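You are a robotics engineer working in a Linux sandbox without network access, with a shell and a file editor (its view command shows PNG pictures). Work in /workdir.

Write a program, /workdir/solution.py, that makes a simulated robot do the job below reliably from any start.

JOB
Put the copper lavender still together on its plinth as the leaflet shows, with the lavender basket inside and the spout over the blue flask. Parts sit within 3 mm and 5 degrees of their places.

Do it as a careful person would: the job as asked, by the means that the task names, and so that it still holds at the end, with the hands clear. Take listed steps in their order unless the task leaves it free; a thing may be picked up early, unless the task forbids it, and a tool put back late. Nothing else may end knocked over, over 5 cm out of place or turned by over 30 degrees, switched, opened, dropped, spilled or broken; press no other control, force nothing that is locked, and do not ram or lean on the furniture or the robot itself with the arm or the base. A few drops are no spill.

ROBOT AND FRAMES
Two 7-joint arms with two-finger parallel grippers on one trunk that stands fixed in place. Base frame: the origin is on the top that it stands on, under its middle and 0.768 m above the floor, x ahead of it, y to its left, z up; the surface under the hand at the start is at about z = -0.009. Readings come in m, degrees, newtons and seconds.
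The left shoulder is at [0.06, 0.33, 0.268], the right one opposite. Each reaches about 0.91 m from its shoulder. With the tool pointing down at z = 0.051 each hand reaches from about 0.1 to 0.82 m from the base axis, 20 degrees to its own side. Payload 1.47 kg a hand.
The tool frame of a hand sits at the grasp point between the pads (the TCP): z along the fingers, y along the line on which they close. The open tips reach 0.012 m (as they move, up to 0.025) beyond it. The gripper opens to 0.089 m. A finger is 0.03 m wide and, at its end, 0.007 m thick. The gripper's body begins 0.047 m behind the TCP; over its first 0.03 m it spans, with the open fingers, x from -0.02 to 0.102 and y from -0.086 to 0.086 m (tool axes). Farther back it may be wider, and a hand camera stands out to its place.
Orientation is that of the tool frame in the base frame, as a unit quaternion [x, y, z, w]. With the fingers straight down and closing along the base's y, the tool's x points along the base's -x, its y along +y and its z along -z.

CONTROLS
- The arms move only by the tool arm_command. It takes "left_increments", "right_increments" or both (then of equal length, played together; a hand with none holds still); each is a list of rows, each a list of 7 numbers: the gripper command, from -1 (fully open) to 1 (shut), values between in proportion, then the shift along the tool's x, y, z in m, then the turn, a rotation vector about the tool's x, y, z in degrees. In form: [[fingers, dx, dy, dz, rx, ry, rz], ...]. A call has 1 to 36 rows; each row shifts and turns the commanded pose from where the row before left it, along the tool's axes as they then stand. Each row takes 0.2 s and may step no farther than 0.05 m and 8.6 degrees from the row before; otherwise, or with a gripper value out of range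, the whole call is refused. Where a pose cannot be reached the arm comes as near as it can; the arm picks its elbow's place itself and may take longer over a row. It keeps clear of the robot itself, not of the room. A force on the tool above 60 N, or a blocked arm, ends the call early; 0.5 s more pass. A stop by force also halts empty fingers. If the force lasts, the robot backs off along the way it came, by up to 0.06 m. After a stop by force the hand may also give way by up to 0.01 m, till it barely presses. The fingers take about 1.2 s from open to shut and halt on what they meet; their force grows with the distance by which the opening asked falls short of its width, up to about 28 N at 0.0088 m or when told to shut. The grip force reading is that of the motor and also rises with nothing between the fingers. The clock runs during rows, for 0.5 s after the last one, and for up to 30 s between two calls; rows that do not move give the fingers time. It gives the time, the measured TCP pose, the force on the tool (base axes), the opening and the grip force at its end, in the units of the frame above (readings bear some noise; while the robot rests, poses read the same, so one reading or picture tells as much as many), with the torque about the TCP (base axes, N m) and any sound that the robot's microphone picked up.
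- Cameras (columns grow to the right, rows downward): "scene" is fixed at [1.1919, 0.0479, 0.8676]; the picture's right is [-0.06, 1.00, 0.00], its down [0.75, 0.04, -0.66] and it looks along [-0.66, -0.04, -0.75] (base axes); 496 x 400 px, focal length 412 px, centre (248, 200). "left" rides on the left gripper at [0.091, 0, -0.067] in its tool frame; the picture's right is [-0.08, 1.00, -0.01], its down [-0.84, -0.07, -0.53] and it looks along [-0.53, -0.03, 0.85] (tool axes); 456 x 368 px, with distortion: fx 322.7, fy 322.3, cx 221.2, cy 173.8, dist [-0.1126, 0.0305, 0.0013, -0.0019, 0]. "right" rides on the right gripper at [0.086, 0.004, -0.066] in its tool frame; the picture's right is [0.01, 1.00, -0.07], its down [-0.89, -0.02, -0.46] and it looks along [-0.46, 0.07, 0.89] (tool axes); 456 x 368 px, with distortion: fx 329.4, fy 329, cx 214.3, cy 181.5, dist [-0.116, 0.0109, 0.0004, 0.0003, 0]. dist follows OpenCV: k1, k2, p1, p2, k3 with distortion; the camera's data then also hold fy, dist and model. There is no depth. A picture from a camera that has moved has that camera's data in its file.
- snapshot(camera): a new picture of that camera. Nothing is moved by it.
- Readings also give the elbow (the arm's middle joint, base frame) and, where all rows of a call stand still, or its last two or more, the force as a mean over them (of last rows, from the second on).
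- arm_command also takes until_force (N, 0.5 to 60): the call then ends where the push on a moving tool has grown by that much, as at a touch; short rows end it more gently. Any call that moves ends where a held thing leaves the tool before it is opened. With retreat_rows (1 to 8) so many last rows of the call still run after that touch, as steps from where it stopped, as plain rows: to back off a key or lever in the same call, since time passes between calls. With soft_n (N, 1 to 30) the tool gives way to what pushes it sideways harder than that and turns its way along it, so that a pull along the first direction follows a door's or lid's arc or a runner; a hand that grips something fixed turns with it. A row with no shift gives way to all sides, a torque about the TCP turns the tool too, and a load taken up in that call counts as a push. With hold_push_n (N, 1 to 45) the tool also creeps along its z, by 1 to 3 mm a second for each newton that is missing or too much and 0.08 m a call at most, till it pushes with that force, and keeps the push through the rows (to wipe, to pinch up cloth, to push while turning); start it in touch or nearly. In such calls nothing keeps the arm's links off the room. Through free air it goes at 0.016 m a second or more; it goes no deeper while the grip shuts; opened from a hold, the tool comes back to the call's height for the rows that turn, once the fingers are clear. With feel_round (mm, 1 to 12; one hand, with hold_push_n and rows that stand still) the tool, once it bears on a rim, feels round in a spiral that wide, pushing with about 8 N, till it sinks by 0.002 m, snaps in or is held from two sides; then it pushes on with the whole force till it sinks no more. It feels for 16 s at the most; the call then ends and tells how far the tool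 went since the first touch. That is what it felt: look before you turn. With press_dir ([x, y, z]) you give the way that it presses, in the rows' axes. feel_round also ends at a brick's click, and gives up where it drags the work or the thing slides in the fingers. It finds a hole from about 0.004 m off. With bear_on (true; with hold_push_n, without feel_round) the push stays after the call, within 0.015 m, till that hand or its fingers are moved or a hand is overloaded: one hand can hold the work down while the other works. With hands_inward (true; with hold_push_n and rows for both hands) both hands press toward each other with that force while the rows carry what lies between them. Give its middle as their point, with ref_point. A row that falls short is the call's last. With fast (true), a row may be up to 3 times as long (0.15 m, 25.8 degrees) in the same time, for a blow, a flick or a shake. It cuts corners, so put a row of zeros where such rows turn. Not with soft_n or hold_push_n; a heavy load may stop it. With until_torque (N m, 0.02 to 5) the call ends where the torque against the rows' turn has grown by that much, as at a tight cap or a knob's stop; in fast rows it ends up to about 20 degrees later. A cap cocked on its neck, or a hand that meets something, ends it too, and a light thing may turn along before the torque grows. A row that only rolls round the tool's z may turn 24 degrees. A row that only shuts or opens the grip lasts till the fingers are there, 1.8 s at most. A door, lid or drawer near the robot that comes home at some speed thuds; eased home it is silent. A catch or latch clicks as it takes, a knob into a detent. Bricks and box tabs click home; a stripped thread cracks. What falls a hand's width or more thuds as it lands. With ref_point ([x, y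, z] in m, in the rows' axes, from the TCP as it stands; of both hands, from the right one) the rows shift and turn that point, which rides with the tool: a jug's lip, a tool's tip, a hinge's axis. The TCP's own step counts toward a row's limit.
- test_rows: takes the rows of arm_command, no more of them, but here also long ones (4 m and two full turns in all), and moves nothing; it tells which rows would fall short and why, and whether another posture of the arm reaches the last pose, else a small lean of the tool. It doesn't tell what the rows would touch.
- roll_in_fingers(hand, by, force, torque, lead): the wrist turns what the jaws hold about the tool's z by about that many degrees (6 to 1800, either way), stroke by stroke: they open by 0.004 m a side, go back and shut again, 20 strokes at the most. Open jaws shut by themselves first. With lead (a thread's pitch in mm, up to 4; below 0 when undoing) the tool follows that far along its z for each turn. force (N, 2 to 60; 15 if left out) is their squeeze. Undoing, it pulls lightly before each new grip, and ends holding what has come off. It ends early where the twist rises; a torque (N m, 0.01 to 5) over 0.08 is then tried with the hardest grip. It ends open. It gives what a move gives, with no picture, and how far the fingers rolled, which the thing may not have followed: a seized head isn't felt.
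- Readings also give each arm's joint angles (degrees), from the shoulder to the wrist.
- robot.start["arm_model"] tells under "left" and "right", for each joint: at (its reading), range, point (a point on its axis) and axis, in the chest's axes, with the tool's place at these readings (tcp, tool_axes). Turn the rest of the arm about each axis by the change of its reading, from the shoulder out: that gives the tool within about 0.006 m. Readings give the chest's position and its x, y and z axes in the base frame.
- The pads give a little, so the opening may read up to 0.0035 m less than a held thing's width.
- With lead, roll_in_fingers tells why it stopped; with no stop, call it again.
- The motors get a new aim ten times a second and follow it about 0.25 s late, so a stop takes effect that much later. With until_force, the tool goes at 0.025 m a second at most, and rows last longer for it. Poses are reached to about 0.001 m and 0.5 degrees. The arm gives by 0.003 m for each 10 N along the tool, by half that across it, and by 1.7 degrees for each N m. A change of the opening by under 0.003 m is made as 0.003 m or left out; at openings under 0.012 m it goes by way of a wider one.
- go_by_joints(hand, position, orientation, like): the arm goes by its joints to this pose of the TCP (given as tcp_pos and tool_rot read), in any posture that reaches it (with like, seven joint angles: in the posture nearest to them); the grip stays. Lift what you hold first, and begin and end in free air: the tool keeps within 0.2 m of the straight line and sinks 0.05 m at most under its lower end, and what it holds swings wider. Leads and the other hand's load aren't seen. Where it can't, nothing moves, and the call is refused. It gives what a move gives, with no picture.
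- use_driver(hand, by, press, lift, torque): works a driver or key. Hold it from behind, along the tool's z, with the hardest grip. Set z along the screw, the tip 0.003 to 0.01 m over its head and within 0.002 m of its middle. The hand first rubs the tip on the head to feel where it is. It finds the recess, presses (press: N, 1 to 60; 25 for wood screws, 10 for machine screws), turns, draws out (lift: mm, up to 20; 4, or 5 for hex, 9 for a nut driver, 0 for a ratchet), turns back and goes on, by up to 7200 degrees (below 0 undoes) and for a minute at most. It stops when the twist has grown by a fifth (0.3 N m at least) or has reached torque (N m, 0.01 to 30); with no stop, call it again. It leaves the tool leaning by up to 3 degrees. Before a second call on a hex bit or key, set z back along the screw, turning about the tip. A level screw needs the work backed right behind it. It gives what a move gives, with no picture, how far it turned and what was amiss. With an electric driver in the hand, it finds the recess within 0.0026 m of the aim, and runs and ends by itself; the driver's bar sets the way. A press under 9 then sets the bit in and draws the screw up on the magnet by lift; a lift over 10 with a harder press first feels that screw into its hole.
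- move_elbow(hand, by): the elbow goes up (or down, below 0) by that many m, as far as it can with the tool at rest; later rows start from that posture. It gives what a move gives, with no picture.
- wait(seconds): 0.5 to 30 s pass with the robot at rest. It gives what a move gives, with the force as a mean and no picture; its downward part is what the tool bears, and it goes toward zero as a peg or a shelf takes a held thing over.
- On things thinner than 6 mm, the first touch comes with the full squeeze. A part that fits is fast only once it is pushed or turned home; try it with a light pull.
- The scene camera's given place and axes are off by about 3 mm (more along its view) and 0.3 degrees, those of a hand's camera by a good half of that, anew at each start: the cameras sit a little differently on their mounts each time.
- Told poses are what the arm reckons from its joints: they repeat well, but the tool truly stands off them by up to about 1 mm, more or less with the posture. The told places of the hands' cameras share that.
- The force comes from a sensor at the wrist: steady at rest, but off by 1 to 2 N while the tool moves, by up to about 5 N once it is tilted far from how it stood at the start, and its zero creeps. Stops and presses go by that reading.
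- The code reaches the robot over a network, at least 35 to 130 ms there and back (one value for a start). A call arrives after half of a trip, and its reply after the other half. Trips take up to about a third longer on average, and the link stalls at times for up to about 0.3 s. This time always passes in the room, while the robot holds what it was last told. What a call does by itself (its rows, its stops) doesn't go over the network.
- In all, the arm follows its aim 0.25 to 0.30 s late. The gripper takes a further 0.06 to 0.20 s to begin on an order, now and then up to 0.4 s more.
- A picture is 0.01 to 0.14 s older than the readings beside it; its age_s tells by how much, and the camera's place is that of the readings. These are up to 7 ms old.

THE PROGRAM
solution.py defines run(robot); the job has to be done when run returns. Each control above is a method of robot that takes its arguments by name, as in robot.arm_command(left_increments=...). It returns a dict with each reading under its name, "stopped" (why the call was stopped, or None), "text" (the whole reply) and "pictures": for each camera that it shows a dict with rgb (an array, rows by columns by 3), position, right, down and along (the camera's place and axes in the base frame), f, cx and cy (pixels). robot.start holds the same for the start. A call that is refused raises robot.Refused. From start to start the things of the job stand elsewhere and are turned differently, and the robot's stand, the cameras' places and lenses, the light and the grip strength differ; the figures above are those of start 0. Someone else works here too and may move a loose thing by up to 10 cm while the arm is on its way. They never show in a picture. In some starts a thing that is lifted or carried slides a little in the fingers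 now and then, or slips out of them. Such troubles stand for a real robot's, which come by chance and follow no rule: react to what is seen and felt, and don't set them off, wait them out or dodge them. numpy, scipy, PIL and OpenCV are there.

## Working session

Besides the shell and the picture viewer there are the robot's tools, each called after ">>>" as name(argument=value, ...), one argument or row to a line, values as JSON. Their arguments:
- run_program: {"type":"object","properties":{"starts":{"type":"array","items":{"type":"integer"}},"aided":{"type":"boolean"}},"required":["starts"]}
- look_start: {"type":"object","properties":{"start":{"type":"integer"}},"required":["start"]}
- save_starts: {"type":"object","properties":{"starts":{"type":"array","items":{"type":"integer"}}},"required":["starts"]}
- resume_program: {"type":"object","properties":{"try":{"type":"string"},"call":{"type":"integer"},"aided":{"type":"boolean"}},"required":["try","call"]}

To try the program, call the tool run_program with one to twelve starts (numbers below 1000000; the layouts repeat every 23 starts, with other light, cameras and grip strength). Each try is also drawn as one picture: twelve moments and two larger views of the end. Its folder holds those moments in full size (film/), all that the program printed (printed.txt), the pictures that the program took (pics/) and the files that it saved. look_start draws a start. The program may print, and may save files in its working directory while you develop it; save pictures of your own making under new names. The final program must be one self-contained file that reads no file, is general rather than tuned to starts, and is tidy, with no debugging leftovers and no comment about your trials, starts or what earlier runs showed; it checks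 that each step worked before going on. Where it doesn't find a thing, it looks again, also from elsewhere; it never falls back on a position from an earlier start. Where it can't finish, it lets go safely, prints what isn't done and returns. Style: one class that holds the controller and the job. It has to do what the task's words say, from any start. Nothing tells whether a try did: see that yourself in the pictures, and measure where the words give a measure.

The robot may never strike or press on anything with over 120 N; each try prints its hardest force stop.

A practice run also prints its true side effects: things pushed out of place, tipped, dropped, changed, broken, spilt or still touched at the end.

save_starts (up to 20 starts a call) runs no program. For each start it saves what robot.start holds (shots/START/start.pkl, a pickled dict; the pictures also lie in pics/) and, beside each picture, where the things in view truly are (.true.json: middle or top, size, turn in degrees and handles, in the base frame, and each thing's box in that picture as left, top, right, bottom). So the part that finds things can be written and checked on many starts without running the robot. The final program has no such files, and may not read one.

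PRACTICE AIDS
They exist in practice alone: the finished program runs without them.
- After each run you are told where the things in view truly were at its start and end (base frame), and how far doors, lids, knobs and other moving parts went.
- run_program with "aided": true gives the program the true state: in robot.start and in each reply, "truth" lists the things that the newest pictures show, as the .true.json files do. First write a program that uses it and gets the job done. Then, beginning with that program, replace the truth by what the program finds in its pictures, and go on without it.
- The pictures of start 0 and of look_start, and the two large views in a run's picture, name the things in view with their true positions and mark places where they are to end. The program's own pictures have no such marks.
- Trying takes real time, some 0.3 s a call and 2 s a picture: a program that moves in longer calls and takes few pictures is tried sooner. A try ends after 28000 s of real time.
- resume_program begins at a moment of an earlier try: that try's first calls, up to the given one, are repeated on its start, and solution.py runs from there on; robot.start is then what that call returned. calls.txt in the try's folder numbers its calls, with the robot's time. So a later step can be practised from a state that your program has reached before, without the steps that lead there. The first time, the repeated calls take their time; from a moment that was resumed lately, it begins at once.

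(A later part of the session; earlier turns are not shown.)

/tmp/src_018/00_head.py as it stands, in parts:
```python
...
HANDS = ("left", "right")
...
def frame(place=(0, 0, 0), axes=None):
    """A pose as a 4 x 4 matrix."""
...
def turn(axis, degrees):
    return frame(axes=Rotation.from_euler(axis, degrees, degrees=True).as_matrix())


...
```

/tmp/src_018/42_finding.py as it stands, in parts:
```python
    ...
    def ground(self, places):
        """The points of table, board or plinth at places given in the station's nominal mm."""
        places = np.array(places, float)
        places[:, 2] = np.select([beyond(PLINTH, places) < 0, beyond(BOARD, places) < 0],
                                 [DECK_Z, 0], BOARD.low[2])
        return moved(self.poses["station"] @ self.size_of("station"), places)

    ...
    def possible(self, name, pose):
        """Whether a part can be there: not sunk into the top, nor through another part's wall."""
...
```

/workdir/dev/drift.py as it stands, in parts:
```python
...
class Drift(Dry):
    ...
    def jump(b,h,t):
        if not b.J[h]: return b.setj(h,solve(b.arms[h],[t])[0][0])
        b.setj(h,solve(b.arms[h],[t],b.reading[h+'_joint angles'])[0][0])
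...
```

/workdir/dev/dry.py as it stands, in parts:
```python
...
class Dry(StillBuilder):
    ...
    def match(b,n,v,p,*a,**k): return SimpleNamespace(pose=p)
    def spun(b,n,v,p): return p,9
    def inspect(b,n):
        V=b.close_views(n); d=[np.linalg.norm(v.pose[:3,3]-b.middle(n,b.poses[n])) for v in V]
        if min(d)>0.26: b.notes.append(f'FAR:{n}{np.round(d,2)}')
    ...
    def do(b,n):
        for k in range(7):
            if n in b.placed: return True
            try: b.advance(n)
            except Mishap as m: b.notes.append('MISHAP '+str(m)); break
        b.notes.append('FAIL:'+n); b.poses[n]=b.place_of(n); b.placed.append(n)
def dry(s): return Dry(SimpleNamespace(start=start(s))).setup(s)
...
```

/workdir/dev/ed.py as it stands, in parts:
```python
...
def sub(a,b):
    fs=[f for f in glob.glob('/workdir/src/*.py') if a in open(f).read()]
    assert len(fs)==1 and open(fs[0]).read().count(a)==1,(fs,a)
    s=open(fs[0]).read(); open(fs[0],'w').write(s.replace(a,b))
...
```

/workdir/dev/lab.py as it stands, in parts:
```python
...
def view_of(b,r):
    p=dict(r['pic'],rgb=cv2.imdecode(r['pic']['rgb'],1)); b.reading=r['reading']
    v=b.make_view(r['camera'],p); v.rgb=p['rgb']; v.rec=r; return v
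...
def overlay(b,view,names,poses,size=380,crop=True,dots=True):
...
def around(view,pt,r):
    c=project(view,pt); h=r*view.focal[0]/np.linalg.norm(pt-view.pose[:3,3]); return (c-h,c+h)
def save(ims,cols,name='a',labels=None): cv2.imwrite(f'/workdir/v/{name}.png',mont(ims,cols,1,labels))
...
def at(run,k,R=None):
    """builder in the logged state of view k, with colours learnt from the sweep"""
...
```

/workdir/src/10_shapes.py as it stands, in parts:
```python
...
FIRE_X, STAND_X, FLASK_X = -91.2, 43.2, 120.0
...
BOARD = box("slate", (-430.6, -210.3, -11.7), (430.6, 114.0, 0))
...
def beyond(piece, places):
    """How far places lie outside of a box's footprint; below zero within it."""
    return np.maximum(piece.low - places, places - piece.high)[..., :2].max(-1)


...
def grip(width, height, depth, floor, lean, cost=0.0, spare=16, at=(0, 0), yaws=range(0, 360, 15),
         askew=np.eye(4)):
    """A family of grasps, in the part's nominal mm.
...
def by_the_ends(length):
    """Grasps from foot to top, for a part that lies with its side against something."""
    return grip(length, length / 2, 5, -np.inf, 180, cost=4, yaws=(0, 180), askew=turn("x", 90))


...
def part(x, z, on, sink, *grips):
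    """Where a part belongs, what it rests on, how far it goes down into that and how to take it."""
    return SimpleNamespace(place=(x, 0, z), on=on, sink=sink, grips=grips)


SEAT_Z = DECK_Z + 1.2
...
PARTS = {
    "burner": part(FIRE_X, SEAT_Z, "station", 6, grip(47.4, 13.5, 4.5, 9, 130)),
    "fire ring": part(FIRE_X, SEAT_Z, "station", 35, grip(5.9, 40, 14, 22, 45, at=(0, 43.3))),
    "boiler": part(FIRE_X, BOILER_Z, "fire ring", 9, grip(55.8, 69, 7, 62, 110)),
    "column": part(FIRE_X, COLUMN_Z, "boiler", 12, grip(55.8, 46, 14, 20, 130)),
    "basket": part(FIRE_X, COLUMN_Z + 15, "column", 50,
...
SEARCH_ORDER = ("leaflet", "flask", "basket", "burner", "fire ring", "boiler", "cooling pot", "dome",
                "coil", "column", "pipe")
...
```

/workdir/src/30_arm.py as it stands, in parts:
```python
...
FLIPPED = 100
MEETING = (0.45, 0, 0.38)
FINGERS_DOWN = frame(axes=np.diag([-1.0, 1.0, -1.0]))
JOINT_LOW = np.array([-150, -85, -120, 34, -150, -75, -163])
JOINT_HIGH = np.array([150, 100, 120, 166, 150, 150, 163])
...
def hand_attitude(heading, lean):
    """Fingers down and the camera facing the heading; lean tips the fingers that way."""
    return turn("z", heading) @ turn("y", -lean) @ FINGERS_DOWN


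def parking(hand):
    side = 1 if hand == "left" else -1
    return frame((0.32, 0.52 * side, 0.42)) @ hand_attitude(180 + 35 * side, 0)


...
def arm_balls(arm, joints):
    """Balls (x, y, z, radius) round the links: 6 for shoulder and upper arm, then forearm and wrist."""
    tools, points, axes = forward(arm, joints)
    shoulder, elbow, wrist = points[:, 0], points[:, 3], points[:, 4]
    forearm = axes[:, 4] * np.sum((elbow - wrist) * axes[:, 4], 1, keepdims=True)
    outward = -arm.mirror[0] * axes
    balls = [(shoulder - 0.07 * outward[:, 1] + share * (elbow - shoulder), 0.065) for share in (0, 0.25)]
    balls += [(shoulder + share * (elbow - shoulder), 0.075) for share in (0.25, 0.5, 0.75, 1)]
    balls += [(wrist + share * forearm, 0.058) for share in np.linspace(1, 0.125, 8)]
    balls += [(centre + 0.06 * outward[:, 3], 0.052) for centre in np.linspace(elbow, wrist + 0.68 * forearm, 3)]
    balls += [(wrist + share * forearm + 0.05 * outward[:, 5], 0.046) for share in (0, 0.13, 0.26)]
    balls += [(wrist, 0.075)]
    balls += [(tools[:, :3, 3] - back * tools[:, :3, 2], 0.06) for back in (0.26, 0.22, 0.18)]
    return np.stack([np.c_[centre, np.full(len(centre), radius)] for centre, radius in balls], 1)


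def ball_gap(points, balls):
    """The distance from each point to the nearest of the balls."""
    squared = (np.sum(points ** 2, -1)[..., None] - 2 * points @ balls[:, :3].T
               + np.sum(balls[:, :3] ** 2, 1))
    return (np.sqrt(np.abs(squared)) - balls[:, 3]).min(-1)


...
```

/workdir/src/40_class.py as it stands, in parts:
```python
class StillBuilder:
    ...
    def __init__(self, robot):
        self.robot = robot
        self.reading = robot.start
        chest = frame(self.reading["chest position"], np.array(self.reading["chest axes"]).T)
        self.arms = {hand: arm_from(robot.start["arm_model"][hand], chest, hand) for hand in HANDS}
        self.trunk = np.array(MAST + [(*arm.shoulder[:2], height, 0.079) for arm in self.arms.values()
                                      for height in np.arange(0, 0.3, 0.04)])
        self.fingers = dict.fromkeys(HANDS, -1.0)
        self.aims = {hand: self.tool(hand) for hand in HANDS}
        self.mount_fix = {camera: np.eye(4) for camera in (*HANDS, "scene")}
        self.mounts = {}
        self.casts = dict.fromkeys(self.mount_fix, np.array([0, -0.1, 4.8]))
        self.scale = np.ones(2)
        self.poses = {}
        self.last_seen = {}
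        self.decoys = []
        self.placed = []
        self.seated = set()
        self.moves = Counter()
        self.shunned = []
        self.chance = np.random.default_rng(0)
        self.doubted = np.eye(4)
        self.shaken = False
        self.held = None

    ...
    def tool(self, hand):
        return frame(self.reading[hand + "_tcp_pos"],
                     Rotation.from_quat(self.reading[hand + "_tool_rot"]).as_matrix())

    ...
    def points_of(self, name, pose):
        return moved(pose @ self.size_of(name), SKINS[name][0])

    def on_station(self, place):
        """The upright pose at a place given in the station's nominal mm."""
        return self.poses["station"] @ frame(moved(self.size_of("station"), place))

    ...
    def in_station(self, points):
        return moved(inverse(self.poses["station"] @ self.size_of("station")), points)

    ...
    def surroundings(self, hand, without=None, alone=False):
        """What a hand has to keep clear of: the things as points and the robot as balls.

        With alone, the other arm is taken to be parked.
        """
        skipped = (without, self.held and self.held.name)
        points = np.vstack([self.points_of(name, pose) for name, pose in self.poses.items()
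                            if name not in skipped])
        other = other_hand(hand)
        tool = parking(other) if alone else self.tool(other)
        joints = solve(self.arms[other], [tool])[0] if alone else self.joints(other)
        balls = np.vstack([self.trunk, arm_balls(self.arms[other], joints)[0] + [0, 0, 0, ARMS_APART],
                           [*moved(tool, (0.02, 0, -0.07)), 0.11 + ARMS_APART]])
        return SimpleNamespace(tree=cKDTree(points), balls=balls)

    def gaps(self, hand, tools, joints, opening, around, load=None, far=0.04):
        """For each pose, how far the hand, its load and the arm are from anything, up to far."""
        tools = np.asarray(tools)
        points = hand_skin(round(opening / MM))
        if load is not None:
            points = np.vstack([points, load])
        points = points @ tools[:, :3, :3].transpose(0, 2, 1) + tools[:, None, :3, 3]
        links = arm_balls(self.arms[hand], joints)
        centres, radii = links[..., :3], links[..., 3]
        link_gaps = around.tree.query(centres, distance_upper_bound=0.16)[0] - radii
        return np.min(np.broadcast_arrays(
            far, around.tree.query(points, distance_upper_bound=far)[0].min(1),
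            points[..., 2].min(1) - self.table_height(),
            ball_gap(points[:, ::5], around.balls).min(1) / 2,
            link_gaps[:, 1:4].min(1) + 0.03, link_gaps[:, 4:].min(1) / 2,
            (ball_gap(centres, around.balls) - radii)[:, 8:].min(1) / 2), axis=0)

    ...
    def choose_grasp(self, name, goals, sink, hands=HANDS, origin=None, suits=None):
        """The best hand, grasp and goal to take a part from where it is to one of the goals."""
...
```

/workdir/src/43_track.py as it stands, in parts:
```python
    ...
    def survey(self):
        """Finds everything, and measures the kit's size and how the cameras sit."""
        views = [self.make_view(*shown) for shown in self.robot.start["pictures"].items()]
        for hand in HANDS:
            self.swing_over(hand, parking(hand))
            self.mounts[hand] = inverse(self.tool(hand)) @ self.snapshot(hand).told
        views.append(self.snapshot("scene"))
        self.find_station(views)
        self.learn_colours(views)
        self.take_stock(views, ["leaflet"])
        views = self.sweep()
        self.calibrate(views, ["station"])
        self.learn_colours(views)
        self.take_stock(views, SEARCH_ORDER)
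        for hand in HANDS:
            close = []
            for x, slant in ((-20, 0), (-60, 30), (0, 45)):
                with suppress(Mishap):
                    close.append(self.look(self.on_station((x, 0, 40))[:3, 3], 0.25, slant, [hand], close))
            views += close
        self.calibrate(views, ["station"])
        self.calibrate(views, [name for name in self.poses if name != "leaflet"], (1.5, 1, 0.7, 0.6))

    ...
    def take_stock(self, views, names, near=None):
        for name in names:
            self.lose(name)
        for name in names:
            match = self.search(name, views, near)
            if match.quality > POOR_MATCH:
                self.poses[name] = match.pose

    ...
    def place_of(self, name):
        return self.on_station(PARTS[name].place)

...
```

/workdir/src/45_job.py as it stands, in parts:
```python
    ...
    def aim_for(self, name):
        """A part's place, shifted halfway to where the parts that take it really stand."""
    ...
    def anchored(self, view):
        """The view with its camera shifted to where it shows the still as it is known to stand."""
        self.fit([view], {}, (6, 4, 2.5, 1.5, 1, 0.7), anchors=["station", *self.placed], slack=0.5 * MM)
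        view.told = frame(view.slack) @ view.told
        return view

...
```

```bash
cd /workdir/dev && cat lab.py | head -70; sed -n 300,394p ../src/10_shapes.py; cat sv.py
```

```text
"""offline lab: loads the program's source and logged views"""
from util import *
import glob,time
np.set_printoptions(precision=2,suppress=True,linewidth=170)
exec(''.join(open(f).read() for f in sorted(glob.glob('/workdir/src/*.py'))))
NAMES={'spirit burner':'burner','iron fire ring':'fire ring','copper boiler':'boiler','copper column':'column','lavender basket':'basket','onion dome':'dome','blue essence flask':'flask','cooling pot':'cooling pot','cooling coil':'coil','swan neck pipe':'pipe','still plinth':'station','leaflet':'leaflet'}
def tpose(t):
    n=NAMES[t['name']]; P=frame(t['centre'])@turn('z',t['yaw'])
    if n=='leaflet': return P@frame([0,-t['size'][1]/2,-t['size'][2]/2])@turn('x',-LEAFLET_LEAN)
    return P@frame([-(t['size'][0]-t['size'][1])/2 if n=='cooling pot' else 0,0,-t['size'][2]/2])
def builder(st=0):
    return StillBuilder(SimpleNamespace(start=start(st)))
def records(run):
    out=[]
    with open(glob.glob(f'/workdir/runs/{run}*views.pkl' if run[-1]=='/' else f'/workdir/runs/{run}*/views.pkl')[0],'rb') as f:
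        while True:
            try: out.append(pickle.load(f))
            except EOFError: return out
def view_of(b,r):
    p=dict(r['pic'],rgb=cv2.imdecode(r['pic']['rgb'],1)); b.reading=r['reading']
    v=b.make_view(r['camera'],p); v.rgb=p['rgb']; v.rec=r; return v
def tscale(T):
    return np.array(scales({t['name']:t for t in T.values()}))
def overlay(b,view,names,poses,size=380,crop=True,dots=True):
    P=[];W=[]
    for n in names:
        pts,tg=b.seen_outline(view,n,poses)[:2]
        if len(pts)<3: continue
        pl,px,nr=b.drawn(view,n,poses[n],pts,tg); P.append(px); W.append(nearest_edges(view,px,nr,0.8)[1])
    if not P: P=[np.array([[0,0],view.size])]; W=[np.zeros(2)]
    P=np.vstack(P); W=np.concatenate(W)
    lo,hi=(P.min(0)-8,P.max(0)+8) if crop is True else (np.zeros(2),view.size*1.) if crop is False else crop
    c=(lo+hi)/2; k=size/(hi-lo).max(); s=-1 if view.camera!='scene' else 1
    M=np.array([[s*k,0,size/2-s*k*c[0]],[0,s*k,size/2-s*k*c[1]]])
    im=cv2.warpAffine((255*(view.rgb[:,:,::-1]/255.)**0.75).astype(np.uint8),M,(size,size),flags=cv2.INTER_CUBIC)
    for p,w in zip(P@M[:,:2].T+M[:,2],W if dots else []): cv2.circle(im,tuple(np.int32(p*16)),14,(0,255,0) if w>0.4 else (255,0,255),-1,cv2.LINE_AA,4)
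    return im
def around(view,pt,r):
    c=project(view,pt); h=r*view.focal[0]/np.linalg.norm(pt-view.pose[:3,3]); return (c-h,c+h)
def save(ims,cols,name='a',labels=None): cv2.imwrite(f'/workdir/v/{name}.png',mont(ims,cols,1,labels))
def err(b,n,P,T):
    if n not in T: return np.zeros(5)
    t=T[n]
    if n=='leaflet': c=b.middle(n,P)
    else: c=moved(P@b.size_of(n),[22.27 if n=='cooling pot' else 0,0,t['size'][2]/2/MM/b.scale[1]])
    return np.r_[(c-t['centre'])*1000,tilt_of(P)-t['tilt'],(yaw_of(P)-t['yaw']+180)%360-180 if n not in PARTS or n in KEYED else 0]
def calibrated():
    for s,st in zip((1,3,6,7,9,10),pickle.load(open('/workdir/dev/calib.pkl','rb'))):
        R=records('009_start%d/'%s); b=builder(s); b.scale=st[1]; b.start=s
        for h in HANDS: b.mount_fix[h]=frame(st[2][h][:3])@turn_about(np.zeros(3),st[2][h][3:])
        V=[view_of(b,r) for r in R[2:]]; T={**R[-1]['truth'],**R[2]['truth']}
        b.poses={n:tpose(t) for n,t in T.items()}; b.learn_colours([v for v in V if v.rec['tag'] in('scene','mid')])
        yield b,V,T
def at(run,k,R=None):
    """builder in the logged state of view k, with colours learnt from the sweep"""
    R=R or records(run+'/'); b=builder(0); r=R[k]
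    b.poses,b.scale,b.mount_fix,b.placed=dict(r['poses']),r['scale'],r['fix'],r['placed']
    b.held=r['held'] and SimpleNamespace(**r['held'])
    for x in R[:2]: b.mounts[x['camera']]=view_of(b,x).told; b.mounts[x['camera']]=inverse(b.tool(x['camera']))@b.mounts[x['camera']]
    b.learn_colours([view_of(b,x) for x in R[2:10]]); b.reading=r['reading']; vars(b).update(r.get('more',{}))
    return b,R
def hand_skin(opening_mm):
    """Points on a hand in its tool frame, closest together on the fingers."""
    steps = (6, 8, 6, 8, 2, 2, 3, 3, 5, 5, 6, 6)
    return MM * np.vstack([skin([box("hand", *corners / MM)], step)[0]
                           for corners, step in zip(hand_boxes(opening_mm * MM), steps)])


# ---------------------------------------------------------------- the job's data

def grip(width, height, depth, floor, lean, cost=0.0, spare=16, at=(0, 0), yaws=range(0, 360, 15),
         askew=np.eye(4)):
    """A family of grasps, in the part's nominal mm.

    The pads close on that width at that height, depth back from their tips, which stay above
    floor. The hand may lean by so many degrees about its closing line and comes in with spare
    more than the width. It may be turned by any of the yaws about the part's axis, or about
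    an axis that is askew to it.
    """
    return SimpleNamespace(width=width, height=height, depth=depth, floor=floor, lean=lean,
                           cost=cost, spare=spare, at=at, yaws=yaws, askew=askew)


def by_the_ends(length):
    """Grasps from foot to top, for a part that lies with its side against something."""
    return grip(length, length / 2, 5, -np.inf, 180, cost=4, yaws=(0, 180), askew=turn("x", 90))


def by_the_tube(x, z, slope):
    """Grasps with the very tips from all round a stretch of the pipe, for when it has fallen."""
    return grip(10.2, z, 3.6, -np.inf, 120, cost=6, at=(x, 0), askew=turn("y", slope))


def to_pass_on(grasp):
    """Whether a grasp of the pipe is on its long leg, from the side and with the camera below."""
    return grasp.tool[0, 3] > 0.055 and abs(grasp.tool[1, 2]) > 0.75 and grasp.tool[2, 0] < 0


def to_take_over(grasp):
    """Whether a grasp of the pipe is from above, leaning away from its long leg."""
    return grasp.tool[0, 2] > 0.3 and abs(grasp.tool[1, 2]) < 0.01 and grasp.tool[0, 3] < 0


def part(x, z, on, sink, *grips):
    """Where a part belongs, what it rests on, how far it goes down into that and how to take it."""
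    return SimpleNamespace(place=(x, 0, z), on=on, sink=sink, grips=grips)


SEAT_Z = DECK_Z + 1.2
BOILER_Z = SEAT_Z + 43.2
COLUMN_Z = BOILER_Z + 65.4
POT_Z = STAND_Z + 0.8
COIL_Z = POT_Z + 3.8

# In the leaflet's order.
PARTS = {
    "burner": part(FIRE_X, SEAT_Z, "station", 6, grip(47.4, 13.5, 4.5, 9, 130)),
    "fire ring": part(FIRE_X, SEAT_Z, "station", 35, grip(5.9, 40, 14, 22, 45, at=(0, 43.3))),
    "boiler": part(FIRE_X, BOILER_Z, "fire ring", 9, grip(55.8, 69, 7, 62, 110)),
    "column": part(FIRE_X, COLUMN_Z, "boiler", 12, grip(55.8, 46, 14, 20, 130)),
    "basket": part(FIRE_X, COLUMN_Z + 15, "column", 50,
                   grip(13.3, 60, 5.5, 54.5, 30), grip(45, 18, 8, 4, 130, cost=3), by_the_ends(65.4)),
    "dome": part(FIRE_X, COLUMN_Z + 53, "column", 26,
                 grip(21.5, 69, 7, 61.5, 30), grip(72, 29, 9, 14, 130, cost=3), by_the_ends(76.7)),
    "flask": part(FLASK_X, SEAT_Z, "station", 6, grip(37.5, 20, 8, 9, 130), by_the_ends(47.4)),
    "cooling pot": part(STAND_X, POT_Z, "station", 6,
                        grip(72.5, 54, 14, 28, 130, yaws=range(60, 301, 15))),
    "coil": part(STAND_X, COIL_Z, "cooling pot", 69,
                 grip(21.6, 108, 9, 80, 45), grip(62, 30, 10, 4, 130, cost=3)),
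    "pipe": part(FIRE_X + PIPE_HALF, COIL_Z + 100.6, "coil", 18,
                 grip(10.2, 86, 10, 60, 30, spare=24, yaws=(0, 180)),
                 by_the_tube(PIPE_HALF, 45, 0), by_the_tube(-25, 91.2, 101.4), by_the_tube(25, 81.1, 101.4)),
}
KEYED = ("cooling pot", "coil", "pipe")

# Once the second part is seen in its place, it answers for the first, which it hides or rests on.
COVERED_BY = {"burner": "boiler", "fire ring": "boiler", "boiler": "column", "column": "dome",
              "basket": "dome", "coil": "pipe"}
ALLOWED_SHIFT, ALLOWED_ANGLE = 3 * MM, 5.0

# The plainest things come first, so that they are not mistaken for the others.
SEARCH_ORDER = ("leaflet", "flask", "basket", "burner", "fire ring", "boiler", "cooling pot", "dome",
                "coil", "column", "pipe")

# How a part may have shifted in the fingers: mm downward, and degrees about their closing line.
SLIDES = [(0, 0), (6, 0), (13, 0), (0, -12), (0, 12), (-8, 0), (0, -28), (0, 28)]

# A held part's play: mm along the tool's axes, then degrees about them.
USUAL_PLAY = (1, 0.4, 1.5, 0.5, 1.5, 0.05)
FLAT_PLAY = (1, 0.01, 1.5, 0.01, 1.5, 0.01)
ROLLING_PLAY = (1, 0.1, 1.5, 3, 1.5, 0.6)

# Where a part that will not go down into its seat is tried next, in mm from the aim.
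NUDGES = [(0, 0), (0, 0), (2, 0), (-2, 0), (0, 2), (0, -2), (3, 3), (-3, -3), (3, -3), (-3, 3)]


"""sv.py RUNS [redo]: errors of the survey's poses (as logged, or redone)"""
from lab import *
for d in sorted(glob.glob(f'/workdir/runs/{sys.argv[1]}*/views.pkl')):
    run=d.split('/')[-2]; R=records(run+'/'); k=next(k for k,r in enumerate(R) if r['tag'].startswith('inspect') or r['tag'].startswith('seek'))
    b,_=at(run,k,R)
    if len(sys.argv)>2:
        b.take_stock([view_of(b,r) for r in R[:k] if r['tag']=='sweep:'],SEARCH_ORDER)
    out=[]
    for n in SEARCH_ORDER:
        if n not in b.poses: out.append(n+' missing'); continue
        x=err(b,n,b.poses[n],R[k]['truth'])
        if np.abs(x[:3]).max()>(25 if n=='leaflet' else 6) or (n!='leaflet' and (abs(x[3])>6 or (abs(x[4])>10 and n!='coil'))): out.append(f"{n} {x.round(0)} t{R[k]['truth'][n]['tilt']}")
    if out or len(sys.argv)>2: print(run,out)
```

```bash
cd /workdir/dev && cat > t16.py <<'EOF'
from lab import *
b,R=at('020_start71',72)
ims=[]
for k in (68,69,72,73):
    v=view_of(b,R[k]); ims.append(overlay(b,v,['flask'],b.poses,size=450,crop=False,dots=False))
save(ims,2,'a')
print(b.in_station([b.poses['flask'][:3,3]]))
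others=np.vstack([b.points_of(n,p) for n,p in b.poses.items() if n!='flask']); own=b.points_of('flask',b.poses['flask'])
own=own[own[:,2]>own[:,2].min()+0.008]
print(cKDTree(others).query(own)[0].min())
EOF
OMP_NUM_THREADS=1 python3 t16.py; sed -n 60,100p dry.py; sed -n 270,300p ../src/10_shapes.py
```

```text
[[ -43.67 -105.3     0.08]]
0.009611412677343393
    """puts a part somewhere between its start and its place"""
    things=np.vstack([b.points_of(o,p) for o,p in b.poses.items() if o!=n]); tree=cKDTree(things[things[:,2]>b.poses['station'][2,3]+.003][:,:2])
    for _ in range(999):
        u=rng.random()**2; c=b.poses[n][:3,3]*(1-u)+u*b.place_of(n)[:3,3]+rng.normal(0,spread,3)
        if beyond(BOARD,b.in_station([c]))[0]>40: continue
        P=b.resting(n,turn('z',rng.uniform(0,360))@(turn('x',rng.choice([-90,90])) if n=='pipe' else turn('y',tilt)@turn('z',rng.uniform(70,290))),b.ground(b.in_station([c])))[0]
        q=b.points_of(n,P)
        if tree.query(q[:,:2])[0].min()>.003 and ball_gap(q,b.trunk).min()>0 and b.possible(n,P): return P
LIE={'burner':(148,90),'fire ring':(90,),'boiler':(90,115),'column':(85,),'basket':(90,115),'dome':(60,118),'flask':(90,),'cooling pot':(89,),'coil':(90,107),'pipe':(90,)}
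if __name__=='__main__':
    mode=sys.argv[1]
    for s in range(int(sys.argv[2]),int(sys.argv[3])):
        t0=time.time(); rng=np.random.default_rng(s)
        if mode=='lying':
            b=dry(s%23); names=sys.argv[4].split(',') if len(sys.argv)>4 else list(PARTS); n=names[s%len(names)]
            if n not in b.poses: continue
            for o in list(PARTS)[:list(PARTS).index(n)]: b.poses[o]=b.place_of(o); b.placed.append(o)
            b.poses[n]=P=drop(b,n,rng,rng.choice(LIE[n])); b.do(n); print(s,n,np.int32(P[:3,3]*1000),P[:3,2].round(1),*b.notes,f'{time.time()-t0:.0f}s',flush=True)
            continue
        b=dry(s%23); miss=[n for n in SEARCH_ORDER if n not in b.poses]
        if mode=='shuffle':
            ns=[n for n in PARTS if n in b.poses and n!='pipe']; P0=dict(b.poses)
            for _ in range(200):
                for n,m in zip(ns,rng.permutation(ns)): b.poses[n]=frame(P0[m][:3,3])@turn('z',rng.uniform(0,360))
                pts={n:b.points_of(n,b.poses[n]) for n in b.poses}; pts['station']=pts['station'][pts['station'][:,2]>b.poses['station'][2,3]+.003]
                if all(cKDTree(np.vstack([q[::2] for o,q in pts.items() if o!=n])).query(pts[n][::2],distance_upper_bound=.02)[0].min()>.015 and ball_gap(pts[n],b.trunk).min()>0.005 for n in ns): break
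            else: b.poses=P0; miss.append('unshuffled')
        for n in PARTS:
            if n in b.poses: b.do(n)
            else: b.poses[n]=b.place_of(n); b.placed.append(n)
        print(s,miss,b.rows,*b.notes,f'{time.time()-t0:.0f}s',flush=True)
        if piece.kind == "lathe" and len(hit):
            far = np.linspace(enter[hit], leave[hit], int((leave - enter)[hit].max() / 1.5) + 2)
            x, y, z = (points[hit, k] - piece.at[k] + far * rays[hit, k] for k in range(3))
            column = np.minimum(np.hypot(x, y) * 4, piece.solid.shape[1] - 1)
            hit = hit[piece.solid[(z * 4).astype(int), column.astype(int)].any(0)]
        hidden[hit] = True
    return hidden


def finger_tip(opening):
    """How far the finger tips reach beyond the TCP; they swing on 55 mm links."""
    return np.sqrt(0.055 ** 2 - (opening / 2 - 0.009) ** 2) - 0.030


def hand_boxes(opening):
    """Low and high corners, in the tool frame, of boxes that enclose a hand."""
    tip, pad = finger_tip(opening), opening / 2
    boxes = [((-0.024, -0.058, -0.077), (0.024, 0.058, -0.047)),
             ((-0.042, -0.058, -0.170), (0.042, 0.058, -0.077)),
             ((-0.054, -0.020, -0.122), (-0.042, 0.020, -0.078)),
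             ((0.0, -0.030, -0.120), (0.120, 0.030, -0.050))]
    for thickness, back, front in ((0.007, tip - 0.009, tip), (0.012, tip - 0.04, tip - 0.009),
                                   (0.028, tip - 0.055, tip - 0.04), (0.05, -0.08, tip - 0.055)):
        outer = min(pad + thickness, 0.086)
        boxes += [((-0.0155, pad, back), (0.0155, outer, front)),
                  ((-0.0155, -outer, back), (0.0155, -pad, front))]
    return np.array(boxes)


@cache
def hand_skin(opening_mm):
```

View /workdir/v/a.png

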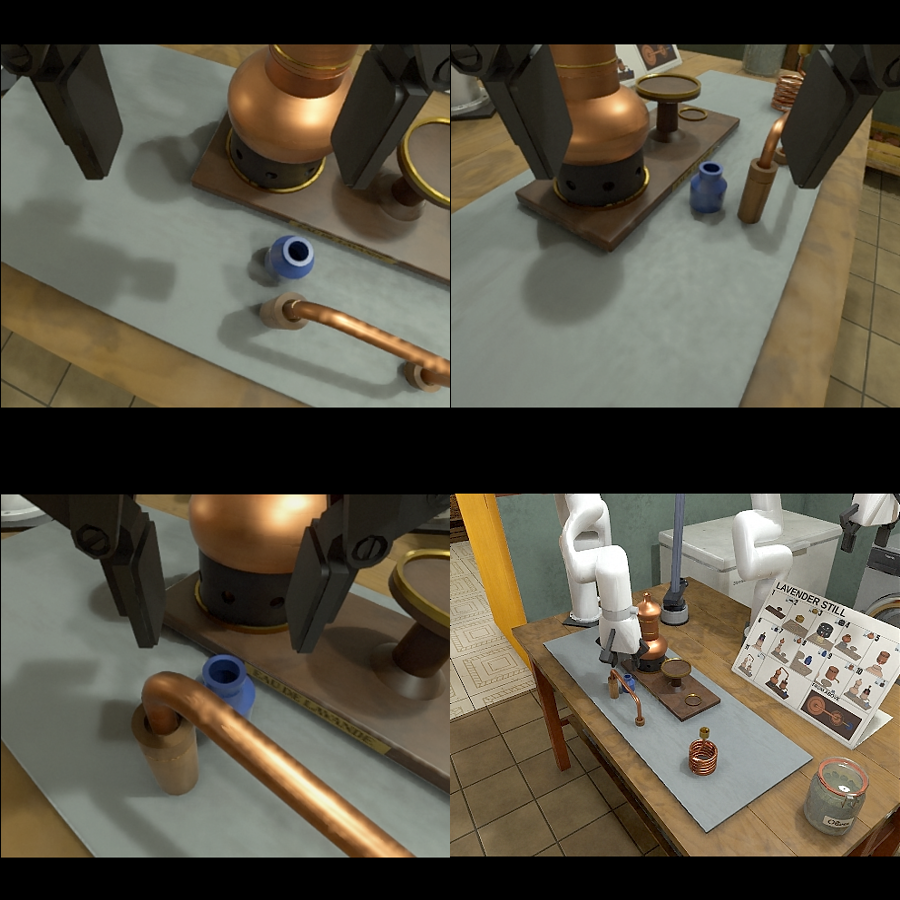

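```bash
cd /workdir/dev && cp -r ../src /tmp/src_020 && cat ed.py && cat > e1.py <<'EOF'
from ed import *
sub('''def parking(hand):
    side = 1 if hand == "left" else -1
    return frame((0.32, 0.52 * side, 0.42)) @ hand_attitude(180 + 35 * side, 0)
''','''def waiting_pose(arm, free_swing):
    """Where a hand waits: high up and out to its side, swung no further left than is free."""
    swing = min(35 * np.sign(arm.shoulder[1]), free_swing)
    return frame([*arm.shoulder[:2], 0.42]) @ turn("z", swing) @ frame((0.32, 0, 0)) @ hand_attitude(180, 0)
''')
sub('''MEETING = (0.45, 0, 0.38)
''','''MEETING = (0.45, 0, 0.38)
SWINGS = np.arange(-30, 181, 5)
''')
sub('''def ball_gap(points, balls):''','''def housing_gaps(arm, tree):
    """The room left to the housing on a shoulder's right while the arm turns left to each of SWINGS."""
    angles = np.radians(SWINGS)
    centres = arm.shoulder + 0.07 * np.c_[np.sin(angles), -np.cos(angles), 0 * angles]
    return np.minimum.accumulate(tree.query(centres)[0] - 0.057)


def ball_gap(points, balls):''')
sub('''    balls = [(shoulder - 0.07 * outward[:, 1] + share * (elbow - shoulder), 0.065) for share in (0, 0.25)]
''','''    balls = [(shoulder - 0.07 * outward[:, 1] + share * (elbow - shoulder), 0.065) for share in (0, 0.25)]
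''')
sub('''        self.aims = {hand: self.tool(hand) for hand in HANDS}
''','''        self.aims = {hand: self.tool(hand) for hand in HANDS}
        self.parking = {hand: waiting_pose(arm, 5) for hand, arm in self.arms.items()}
''')
sub('''        return SimpleNamespace(tree=cKDTree(points), balls=balls)
''','''        tree = cKDTree(points)
        return SimpleNamespace(tree=tree, balls=balls, housing=housing_gaps(self.arms[hand], tree))

    def choose_parking(self):
        """Lets the arms wait as far aside as their shoulders can turn beside the leaflet."""
        for hand, arm in self.arms.items():
            free = SWINGS[self.surroundings(hand).housing > 0.013]
            self.parking[hand] = waiting_pose(arm, free.max(initial=-15))
''')
sub('''            link_gaps[:, 1:4].min(1) + 0.03,''','''            2 * np.interp(np.atleast_2d(joints)[:, 0] * self.arms[hand].mirror[0], SWINGS, around.housing),
            link_gaps[:, 1:4].min(1) + 0.03,''')
sub('''        self.take_stock(views, ["leaflet"])
''','''        self.take_stock(views, ["leaflet"])
        self.choose_parking()
''')
sub('''        self.take_stock(views, SEARCH_ORDER)
''','''        self.take_stock(views, SEARCH_ORDER)
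        self.choose_parking()
''')
EOF
python3 e1.py && cd ../src && sed -i 's/\bparking(other_hand(hand))/self.parking[other_hand(hand)]/g; s/\([ (]\)parking(hand)/\1self.parking[hand]/g; s/ parking(other)/ self.parking[other]/g' 4*.py && grep -n "parking" *.py ../dev/*.py | grep -v "^../dev/e1" | cut -c1-170
```

```text
import glob,re
def sub(a,b):
    fs=[f for f in glob.glob('/workdir/src/*.py') if a in open(f).read()]
    assert len(fs)==1 and open(fs[0]).read().count(a)==1,(fs,a)
    s=open(fs[0]).read(); open(fs[0],'w').write(s.replace(a,b))
def redef(name,text):
    """replaces a whole function or method"""
    for f in glob.glob('/workdir/src/*.py'):
        s=open(f).read(); m=re.search(r'^( *)def '+name+r'\(.*\n(?:(?:\\1 +.*)?\n)*'.replace('\\\\1','\\1'),s,re.M)
        if m:
            old=m.group(0); tail=old[len(old.rstrip('\n')):]
            open(f,'w').write(s[:m.start()]+(text.strip('\n')+tail if text else '')+s[m.end():]); return
    raise KeyError(name)
40_class.py:13:        self.parking = {hand: waiting_pose(arm, 5) for hand, arm in self.arms.items()}
40_class.py:104:                self.swing_over(hand, tool if attempt == 1 else self.parking[hand])
40_class.py:166:        if not self.arrived(hand, self.parking[hand]):
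40_class.py:167:            self.travel(hand, self.parking[hand])
40_class.py:169:                self.go_by_joints(hand, self.parking[hand])
40_class.py:214:        tool = self.parking[other] if alone else self.tool(other)
40_class.py:221:    def choose_parking(self):
40_class.py:225:            self.parking[hand] = waiting_pose(arm, free.max(initial=-15))
40_class.py:343:                + 1.5 * (not self.arrived(other_hand(hand), self.parking[other_hand(hand)])))
43_track.py:15:                self.go_by_joints(hand, self.parking[hand])
43_track.py:34:            self.swing_over(hand, self.parking[hand])
43_track.py:40:        self.choose_parking()
43_track.py:45:        self.choose_parking()
../dev/carve.py:19:            if b.arrived(h,parking(h)): continue
../dev/drift.py:16:        if b.arrived(h,t) and not b.arrived(h,parking(h)): b.stray.append(round(1000*np.linalg.norm((T-t)[:,:3,3],axis=1).max())*(-1 if b.held else 1))
../dev/dry.py:13:        for h in HANDS: b.jump(h,parking(h))
```

```bash
cd /workdir/dev && cat > e1.py <<'EOF'
from ed import *
sub("SWINGS = np.arange(-30, 181, 5)","SWINGS = np.arange(0, 181, 5)")
sub("free.max(initial=-15)","free.max(initial=-5)")
sub('''            2 * np.interp(np.atleast_2d(joints)[:, 0] * self.arms[hand].mirror[0], SWINGS, around.housing),
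''','''            2 * np.interp(swings, SWINGS, around.housing, left=far),
''')
sub('''        link_gaps = around.tree.query(centres''','''        swings = np.atleast_2d(joints)[:, 0] * self.arms[hand].mirror[0]
        link_gaps = around.tree.query(centres''')
EOF
python3 e1.py; sed -i 's/parking(h)/b.parking[h]/g' drift.py dry.py carve.py
python3 - <<'EOF'
s=open('dry.py').read()
s=s.replace("        for h in HANDS: b.jump(h,b.parking[h])\n","        b.choose_parking()\n        for h in HANDS: b.jump(h,b.parking[h])\n")
s=s.replace("    def spun(b,n,v,p): return p,9\n","    def spun(b,n,v,p): return p,9\n    def anchored(b,v): return v\n")
s=s.replace("        b=dry(s%23); miss=","""        if mode=='moved':
            b=dry(s%23); names=sys.argv[4].split(',') if len(sys.argv)>4 else list(PARTS)[:-1]; n=names[s%len(names)]
            if n not in b.poses: continue
            for o in list(PARTS)[:list(PARTS).index(n)]: b.poses[o]=b.place_of(o); b.placed.append(o)
            things=np.vstack([b.points_of(o,p) for o,p in b.poses.items() if o!=n]); tree=cKDTree(things[things[:,2]>b.poses['station'][2,3]+.003][:,:2])
            opts=[]
            for _ in range(300):
                a=rng.uniform(0,6.283); c=b.poses[n][:3,3]+rng.uniform(.05,.1)*np.array([np.cos(a),np.sin(a),0])
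                if beyond(BOARD,b.in_station([c]))[0]>0: continue
                P=frame(b.ground(b.in_station([c]))[0])@frame(axes=b.poses[n][:3,:3]); q=b.points_of(n,P); g=min(tree.query(q[:,:2])[0].min(),ball_gap(q,b.trunk).min())
                if g>.007 and b.possible(n,P): opts.append((-np.sum(np.linalg.norm(things-c-[0,0,.1],axis=1)<.09),len(opts),P))
                if len(opts)==6: break
            if not opts: continue
            b.poses[n]=P=min(opts)[2]; b.do(n)
            if b.notes: print(s,n,np.int32(b.in_station([P[:3,3]])[0]),*b.notes,f'{time.time()-t0:.0f}s',flush=True)
            continue
        b=dry(s%23); miss=""")
open('dry.py','w').write(s)
EOF
cat moved.py | head -30; export OMP_NUM_THREADS=1; (timeout 560 python3 dry.py moved 0 60 > /tmp/m1.txt 2>&1 &) ; timeout 560 python3 dry.py moved 60 120 > /tmp/m2.txt 2>&1; sleep 5; cat /tmp/m1.txt /tmp/m2.txt
```

```text
"""moved.py RUNPREFIX: when the station moved"""
from lab import *
for d in sorted(glob.glob(f'/workdir/runs/{sys.argv[1]}*/views.pkl')):
    run=d.split('/')[-2]; R=records(run+'/'); last=None
    for k,r in enumerate(R):
        t=r['truth'].get('station')
        if t and (last is None or np.abs(np.r_[t['centre'],t['yaw']/1000]-last).max()>0.0005):
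            if last is not None: print(run,k,R[k-1]['tag'],r['tag'],round(R[k-1]['reading']['time']),round(r['reading']['time']),(np.r_[t['centre'],t['yaw']/1000]-last)*1000)
            last=np.r_[t['centre'],t['yaw']/1000]
52 cooling pot [-415   45    0] back:cooling pot 9s
79 cooling pot [-321   20    0] back:cooling pot 13s
```

```bash
cd /workdir/dev && sed -n 40,140p ../src/10_shapes.py; cat > t17.py <<'EOF'
from dry import *
n=sys.argv[1]; s=int(sys.argv[2])
b=dry(s)
for o in list(PARTS)[:list(PARTS).index(n)]: b.poses[o]=b.place_of(o); b.placed.append(o)
things=np.vstack([b.points_of(o,p) for o,p in b.poses.items() if o!=n]); tree=cKDTree(things[things[:,2]>b.poses['station'][2,3]+.003])
for y in (-90,-105,-120,-135,-150,-170,-190):
    row=[]
    for x in range(-130,131,26):
        P=b.on_station((x,y,0)); b.poses[n]=P
        if tree.query(b.points_of(n,P))[0].min()<.004: row.append('  .'); continue
        goal=b.aim_for(n); p=b.choose_grasp(n,[goal@turn('z',a) for a in range(0,360,30)],.006)
        row.append(f'{p.cost:3.0f}')
    print(y,*row,flush=True)
EOF
export OMP_NUM_THREADS=1; (timeout 560 python3 t17.py flask 2 > /tmp/m1.txt 2>&1 &) ; timeout 560 python3 t17.py flask 12 > /tmp/m2.txt 2>&1; sleep 20; cat /tmp/m1.txt /tmp/m2.txt
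```

```text
    length = np.r_[0, np.cumsum(np.linalg.norm(np.diff(knots, axis=0), axis=1))]
    between = np.interp(np.arange(0, len(knots) - 0.9, 0.5), np.arange(len(knots)), length)
    return list(CubicSpline(length, knots)(between))


def helix(radius, degrees, foot, top):
    """A run of points that rises anticlockwise through that angle and ends on the x axis."""
    angles = np.radians(np.linspace(-degrees, 0, 25))
    return list(np.c_[radius * np.cos(angles), radius * np.sin(angles), np.linspace(foot, top, 25)])


FIRE_X, STAND_X, FLASK_X = -91.2, 43.2, 120.0
DECK_Z, STAND_Z = 16.3, 84.1
PIPE_HALF, PIPE_RADIUS = 67.2, 4.85
BOARD = box("slate", (-430.6, -210.3, -11.7), (430.6, 114.0, 0))
PLINTH = box("wood", (-157.1, -66.15, 0), (157.1, 66.15, DECK_Z))
PIPE_REST = (28.7, -153.5, 3.7)
PEGS = [(PIPE_REST[0] + side * PIPE_HALF, PIPE_REST[1]) for side in (-1, 1)]
LEAFLET_LEAN = 31.0

# The spout and the coil's lead-in show which way these otherwise round parts are turned.
POINTERS = {
    "cooling pot": tube("brass", 3, [(37, 0, 18), (70, 0, 14.2), (75, 0, 13.4), (76.9, 0, 10),
                                     (76.9, 0, 4)]),
    "coil": tube("copper", 2.7, [(28.9, 0.5, 55.4), (24.9, 12, 55.1), (10.9, 10, 62), (0, 0, 67.9)]),
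}
PAST_THE_CUP = (-0.3, -0.13, -1)

SHAPES = {
    "station": [
        BOARD, PLINTH,
        seat(FIRE_X, 25.1, 27.4, DECK_Z, 22.6),
        seat(FIRE_X, 48.0, 50.8, DECK_Z, 23.4),
        seat(FLASK_X, 20.5, 22.7, DECK_Z, 22.6),
        seat(STAND_X, 37.8, 40.9, STAND_Z, 89.5),
        lathe("wood", [(0, DECK_Z), (26.6, DECK_Z), (14.3, 25), (14.3, 72), (40.9, 78.3),
                       (40.9, STAND_Z), (0, STAND_Z)], (STAND_X, 0), "contour"),
        sleeve("wood", 7.3, 12.1, 0, 66.9, at=PEGS[0]),
        sleeve("wood", 7.3, 12.1, 0, 14.6, at=PEGS[1])],
    "leaflet": [box("paper", (-210, 0, 0), (210, 2, 299))],
    "burner": [
        lathe("brass", [(0, 0), (23.9, 0), (23.9, 18.1), (6.8, 21.1), (6.8, 29.1), (0, 29.1)]),
        sleeve("paper", 0, 3.1, 29.1, 34.2, lines="contour")],
    "fire ring": [sleeve("iron", 43.1, 46.1, 0, 51.8, lines="contour")],
    "boiler": [
        lathe("copper", [(0, 0), (41, 0), (41, 7),
                         *curve((46.8, 7), (51.8, 17), (53.3, 29), (49.2, 42), (39.8, 53), (28.2, 60.5)),
                         (28.2, 77.1), (25.5, 77.1), (25.5, 57.8), (49, 30), (36, 3), (0, 3)])],
    "column": [
        lathe("copper", [(0, 0), (22.8, 0), (22.8, 10.3), (27.4, 10.3), (27.4, 55), (28.3, 60),
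                         (28.3, 64), (25.6, 64), (23.6, 59), (23.6, 12.5), (0, 12.5)])],
    "basket": [
        sleeve("lavender", 0, 22.55, 0, 31.5, lines="contour"),
        lathe("brass", [(0, 31.5), (2.5, 31.5), (2.5, 46.5), (6.3, 49.5), (6.3, 62.9), (5, 65.4),
                        (0, 65.4)], lines="contour")],
    "dome": [
        lathe("copper", [(0, 0), (22.7, 0), (22.7, 11.5),
                         *curve((29, 11.5), (34.2, 20), (36, 29), (31.2, 40), (19.1, 51), (10.9, 60)),
                         (11, 76.7), (8.5, 76.7), (5.8, 73.4), (5.8, 64), (0, 64)])],
    "flask": [
        lathe("blue", [(0, 0), (18.9, 0), (18.9, 27.5), (11.2, 37.4), (12, 47.4), (8.2, 47.4),
                       (8.2, 20), (0, 20)], lines="contour")],
    "cooling pot": [
        lathe("copper", [(0, 0), (36.2, 0), (36.2, 62), (37.4, 68), (37.4, 71.6), (34.5, 71.6),
                         (34.1, 2.3), (0, 2.3)]),
        POINTERS["cooling pot"]],
    "coil": [
        sleeve("copper", 26.9, 31.5, 0, 46, lines="flanks"),
        tube("copper", 2.7, helix(28.9, 320, 47, 55.4)),
        tube("copper", 2.7, [(0, 0, 67.9), (0, 0, 98)]),
        lathe("brass", [(0, 95.8), (10.9, 100.8), (10.9, 115.5), (8.4, 115.5), (5.8, 112),
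                        (5.8, 100.2), (0, 100.2)]),
        POINTERS["coil"]],
    "pipe": [
        tube("copper", PIPE_RADIUS, [(-PIPE_HALF, 0, 52),
                             *curve((-PIPE_HALF, 0, 70), (-66.4, 0, 82), (-61.2, 0, 90.4), (-49, 0, 96)),
                             *curve((55, 0, 75.1), (63.9, 0, 68), (67.7, 0, 55), (PIPE_HALF, 0, 30)),
                             (PIPE_HALF, 0, 0)])],
}


def profile_sides(piece):
    """Start, end and outward normal of each side of a lathe's profile."""
    start, end = piece.profile, np.roll(piece.profile, -1, 0)
    return start, end, unit(end - start)[:, ::-1] * [1, -1]


def swept(pairs, angles):
    """(radius, height) pairs carried round the z axis."""
    radius, height = np.asarray(pairs, float).T
    return np.stack(np.broadcast_arrays(radius * np.cos(angles), radius * np.sin(angles), height), -1)


def round_angles(radius, step):
    return np.linspace(0, 2 * np.pi, max(6, round(2 * np.pi * radius / step)), endpoint=False)


def lathe_outline(piece, eye, step):
    eye = eye - piece.at
    reach, bearing = max(np.hypot(*eye[:2]), 1e-6), np.arctan2(eye[1], eye[0])
    starts, ends, normals = profile_sides(piece)
-90   2   3   3   6   8   3   3   3   2   2   2
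-105   1   1   3   5   4   3   3   3   2   1   1
-120   1   1   4   6 inf   6   5   6   3   .   1
-135   1   1   4   .   . inf inf inf   .   .   1
-150   1   1   3   .   .  14 inf inf   .   .   .
-170   1   1   1   .   . inf inf inf   .   .   1
-190   1   1   1   3   4   5   4   4   4   2   1
-90   3   4   4  12   8   4   4   3   2   2   2
-105   2   3   5   5   4   3   3   3   2   2   1
-120   2   3   2   4 inf   6   5   5   3   .   1
-135   2   2   3   .   . inf   7  10   .   .   1
-150   1   2   3   .   . inf inf  14   .   .   .
-170   1   1   2   .   . inf inf  16   .   .   1
-190   1   1   1   3   4   5   4   4   4   3   1
```

```bash
cd /workdir/dev && grep -n "SWINGS" ../src/*.py | cut -c1-150 && cat > e1.py <<'EOF'
from ed import *
sub('''    "flask": part(FLASK_X, SEAT_Z, "station", 6, grip(37.5, 20, 8, 9, 130), by_the_ends(47.4)),
''','''    "flask": part(FLASK_X, SEAT_Z, "station", 6,
                  grip(37.5, 20, 8, 9, 130), grip(23.6, 43, 5, 37.5, 60, cost=3), by_the_ends(47.4)),
''')
EOF
python3 e1.py; export OMP_NUM_THREADS=1; (timeout 540 python3 t17.py flask 2 > /tmp/m1.txt 2>&1 &) ; timeout 540 python3 t17.py flask 12 > /tmp/m2.txt 2>&1; sleep 20; cat /tmp/m1.txt /tmp/m2.txt
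```

```text
../src/30_arm.py:13:SWINGS = np.arange(0, 181, 5)
../src/30_arm.py:122:    """The room left to the housing on a shoulder's right while the arm turns left to each of SWINGS."""
../src/30_arm.py:123:    angles = np.radians(SWINGS)
../src/40_class.py:224:            free = SWINGS[self.surroundings(hand).housing > 0.013]
../src/40_class.py:242:            2 * np.interp(swings, SWINGS, around.housing, left=far),
-90   2   3   3   6   8   3   3   3   2   2   2
-105   1   1   3   5   4   3   3   3   2   1   1
-120   1   1   4   6   9   6   5   6   3   .   1
-135   1   1   4   .   .  21  19  12   .   .   1
-150   1   1   3   .   .   6   6   4   .   .   .
-170   1   1   1   .   .  22  15  15   .   .   1
-190   1   1   1   3   4   5   4   4   4   2   1
-90   3   4   4  12   8   4   4   3   2   2   2
-105   2   3   5   5   4   3   3   3   2   2   1
-120   2   3   2   4  12   6   5   5   3   .   1
-135   2   2   3   .   .  19   7  10   .   .   1
-150   1   2   3   .   .   8   8   8   .   .   .
-170   1   1   2   .   . inf inf  16   .   .   1
-190   1   1   1   3   4   5   4   4   4   3   1
```

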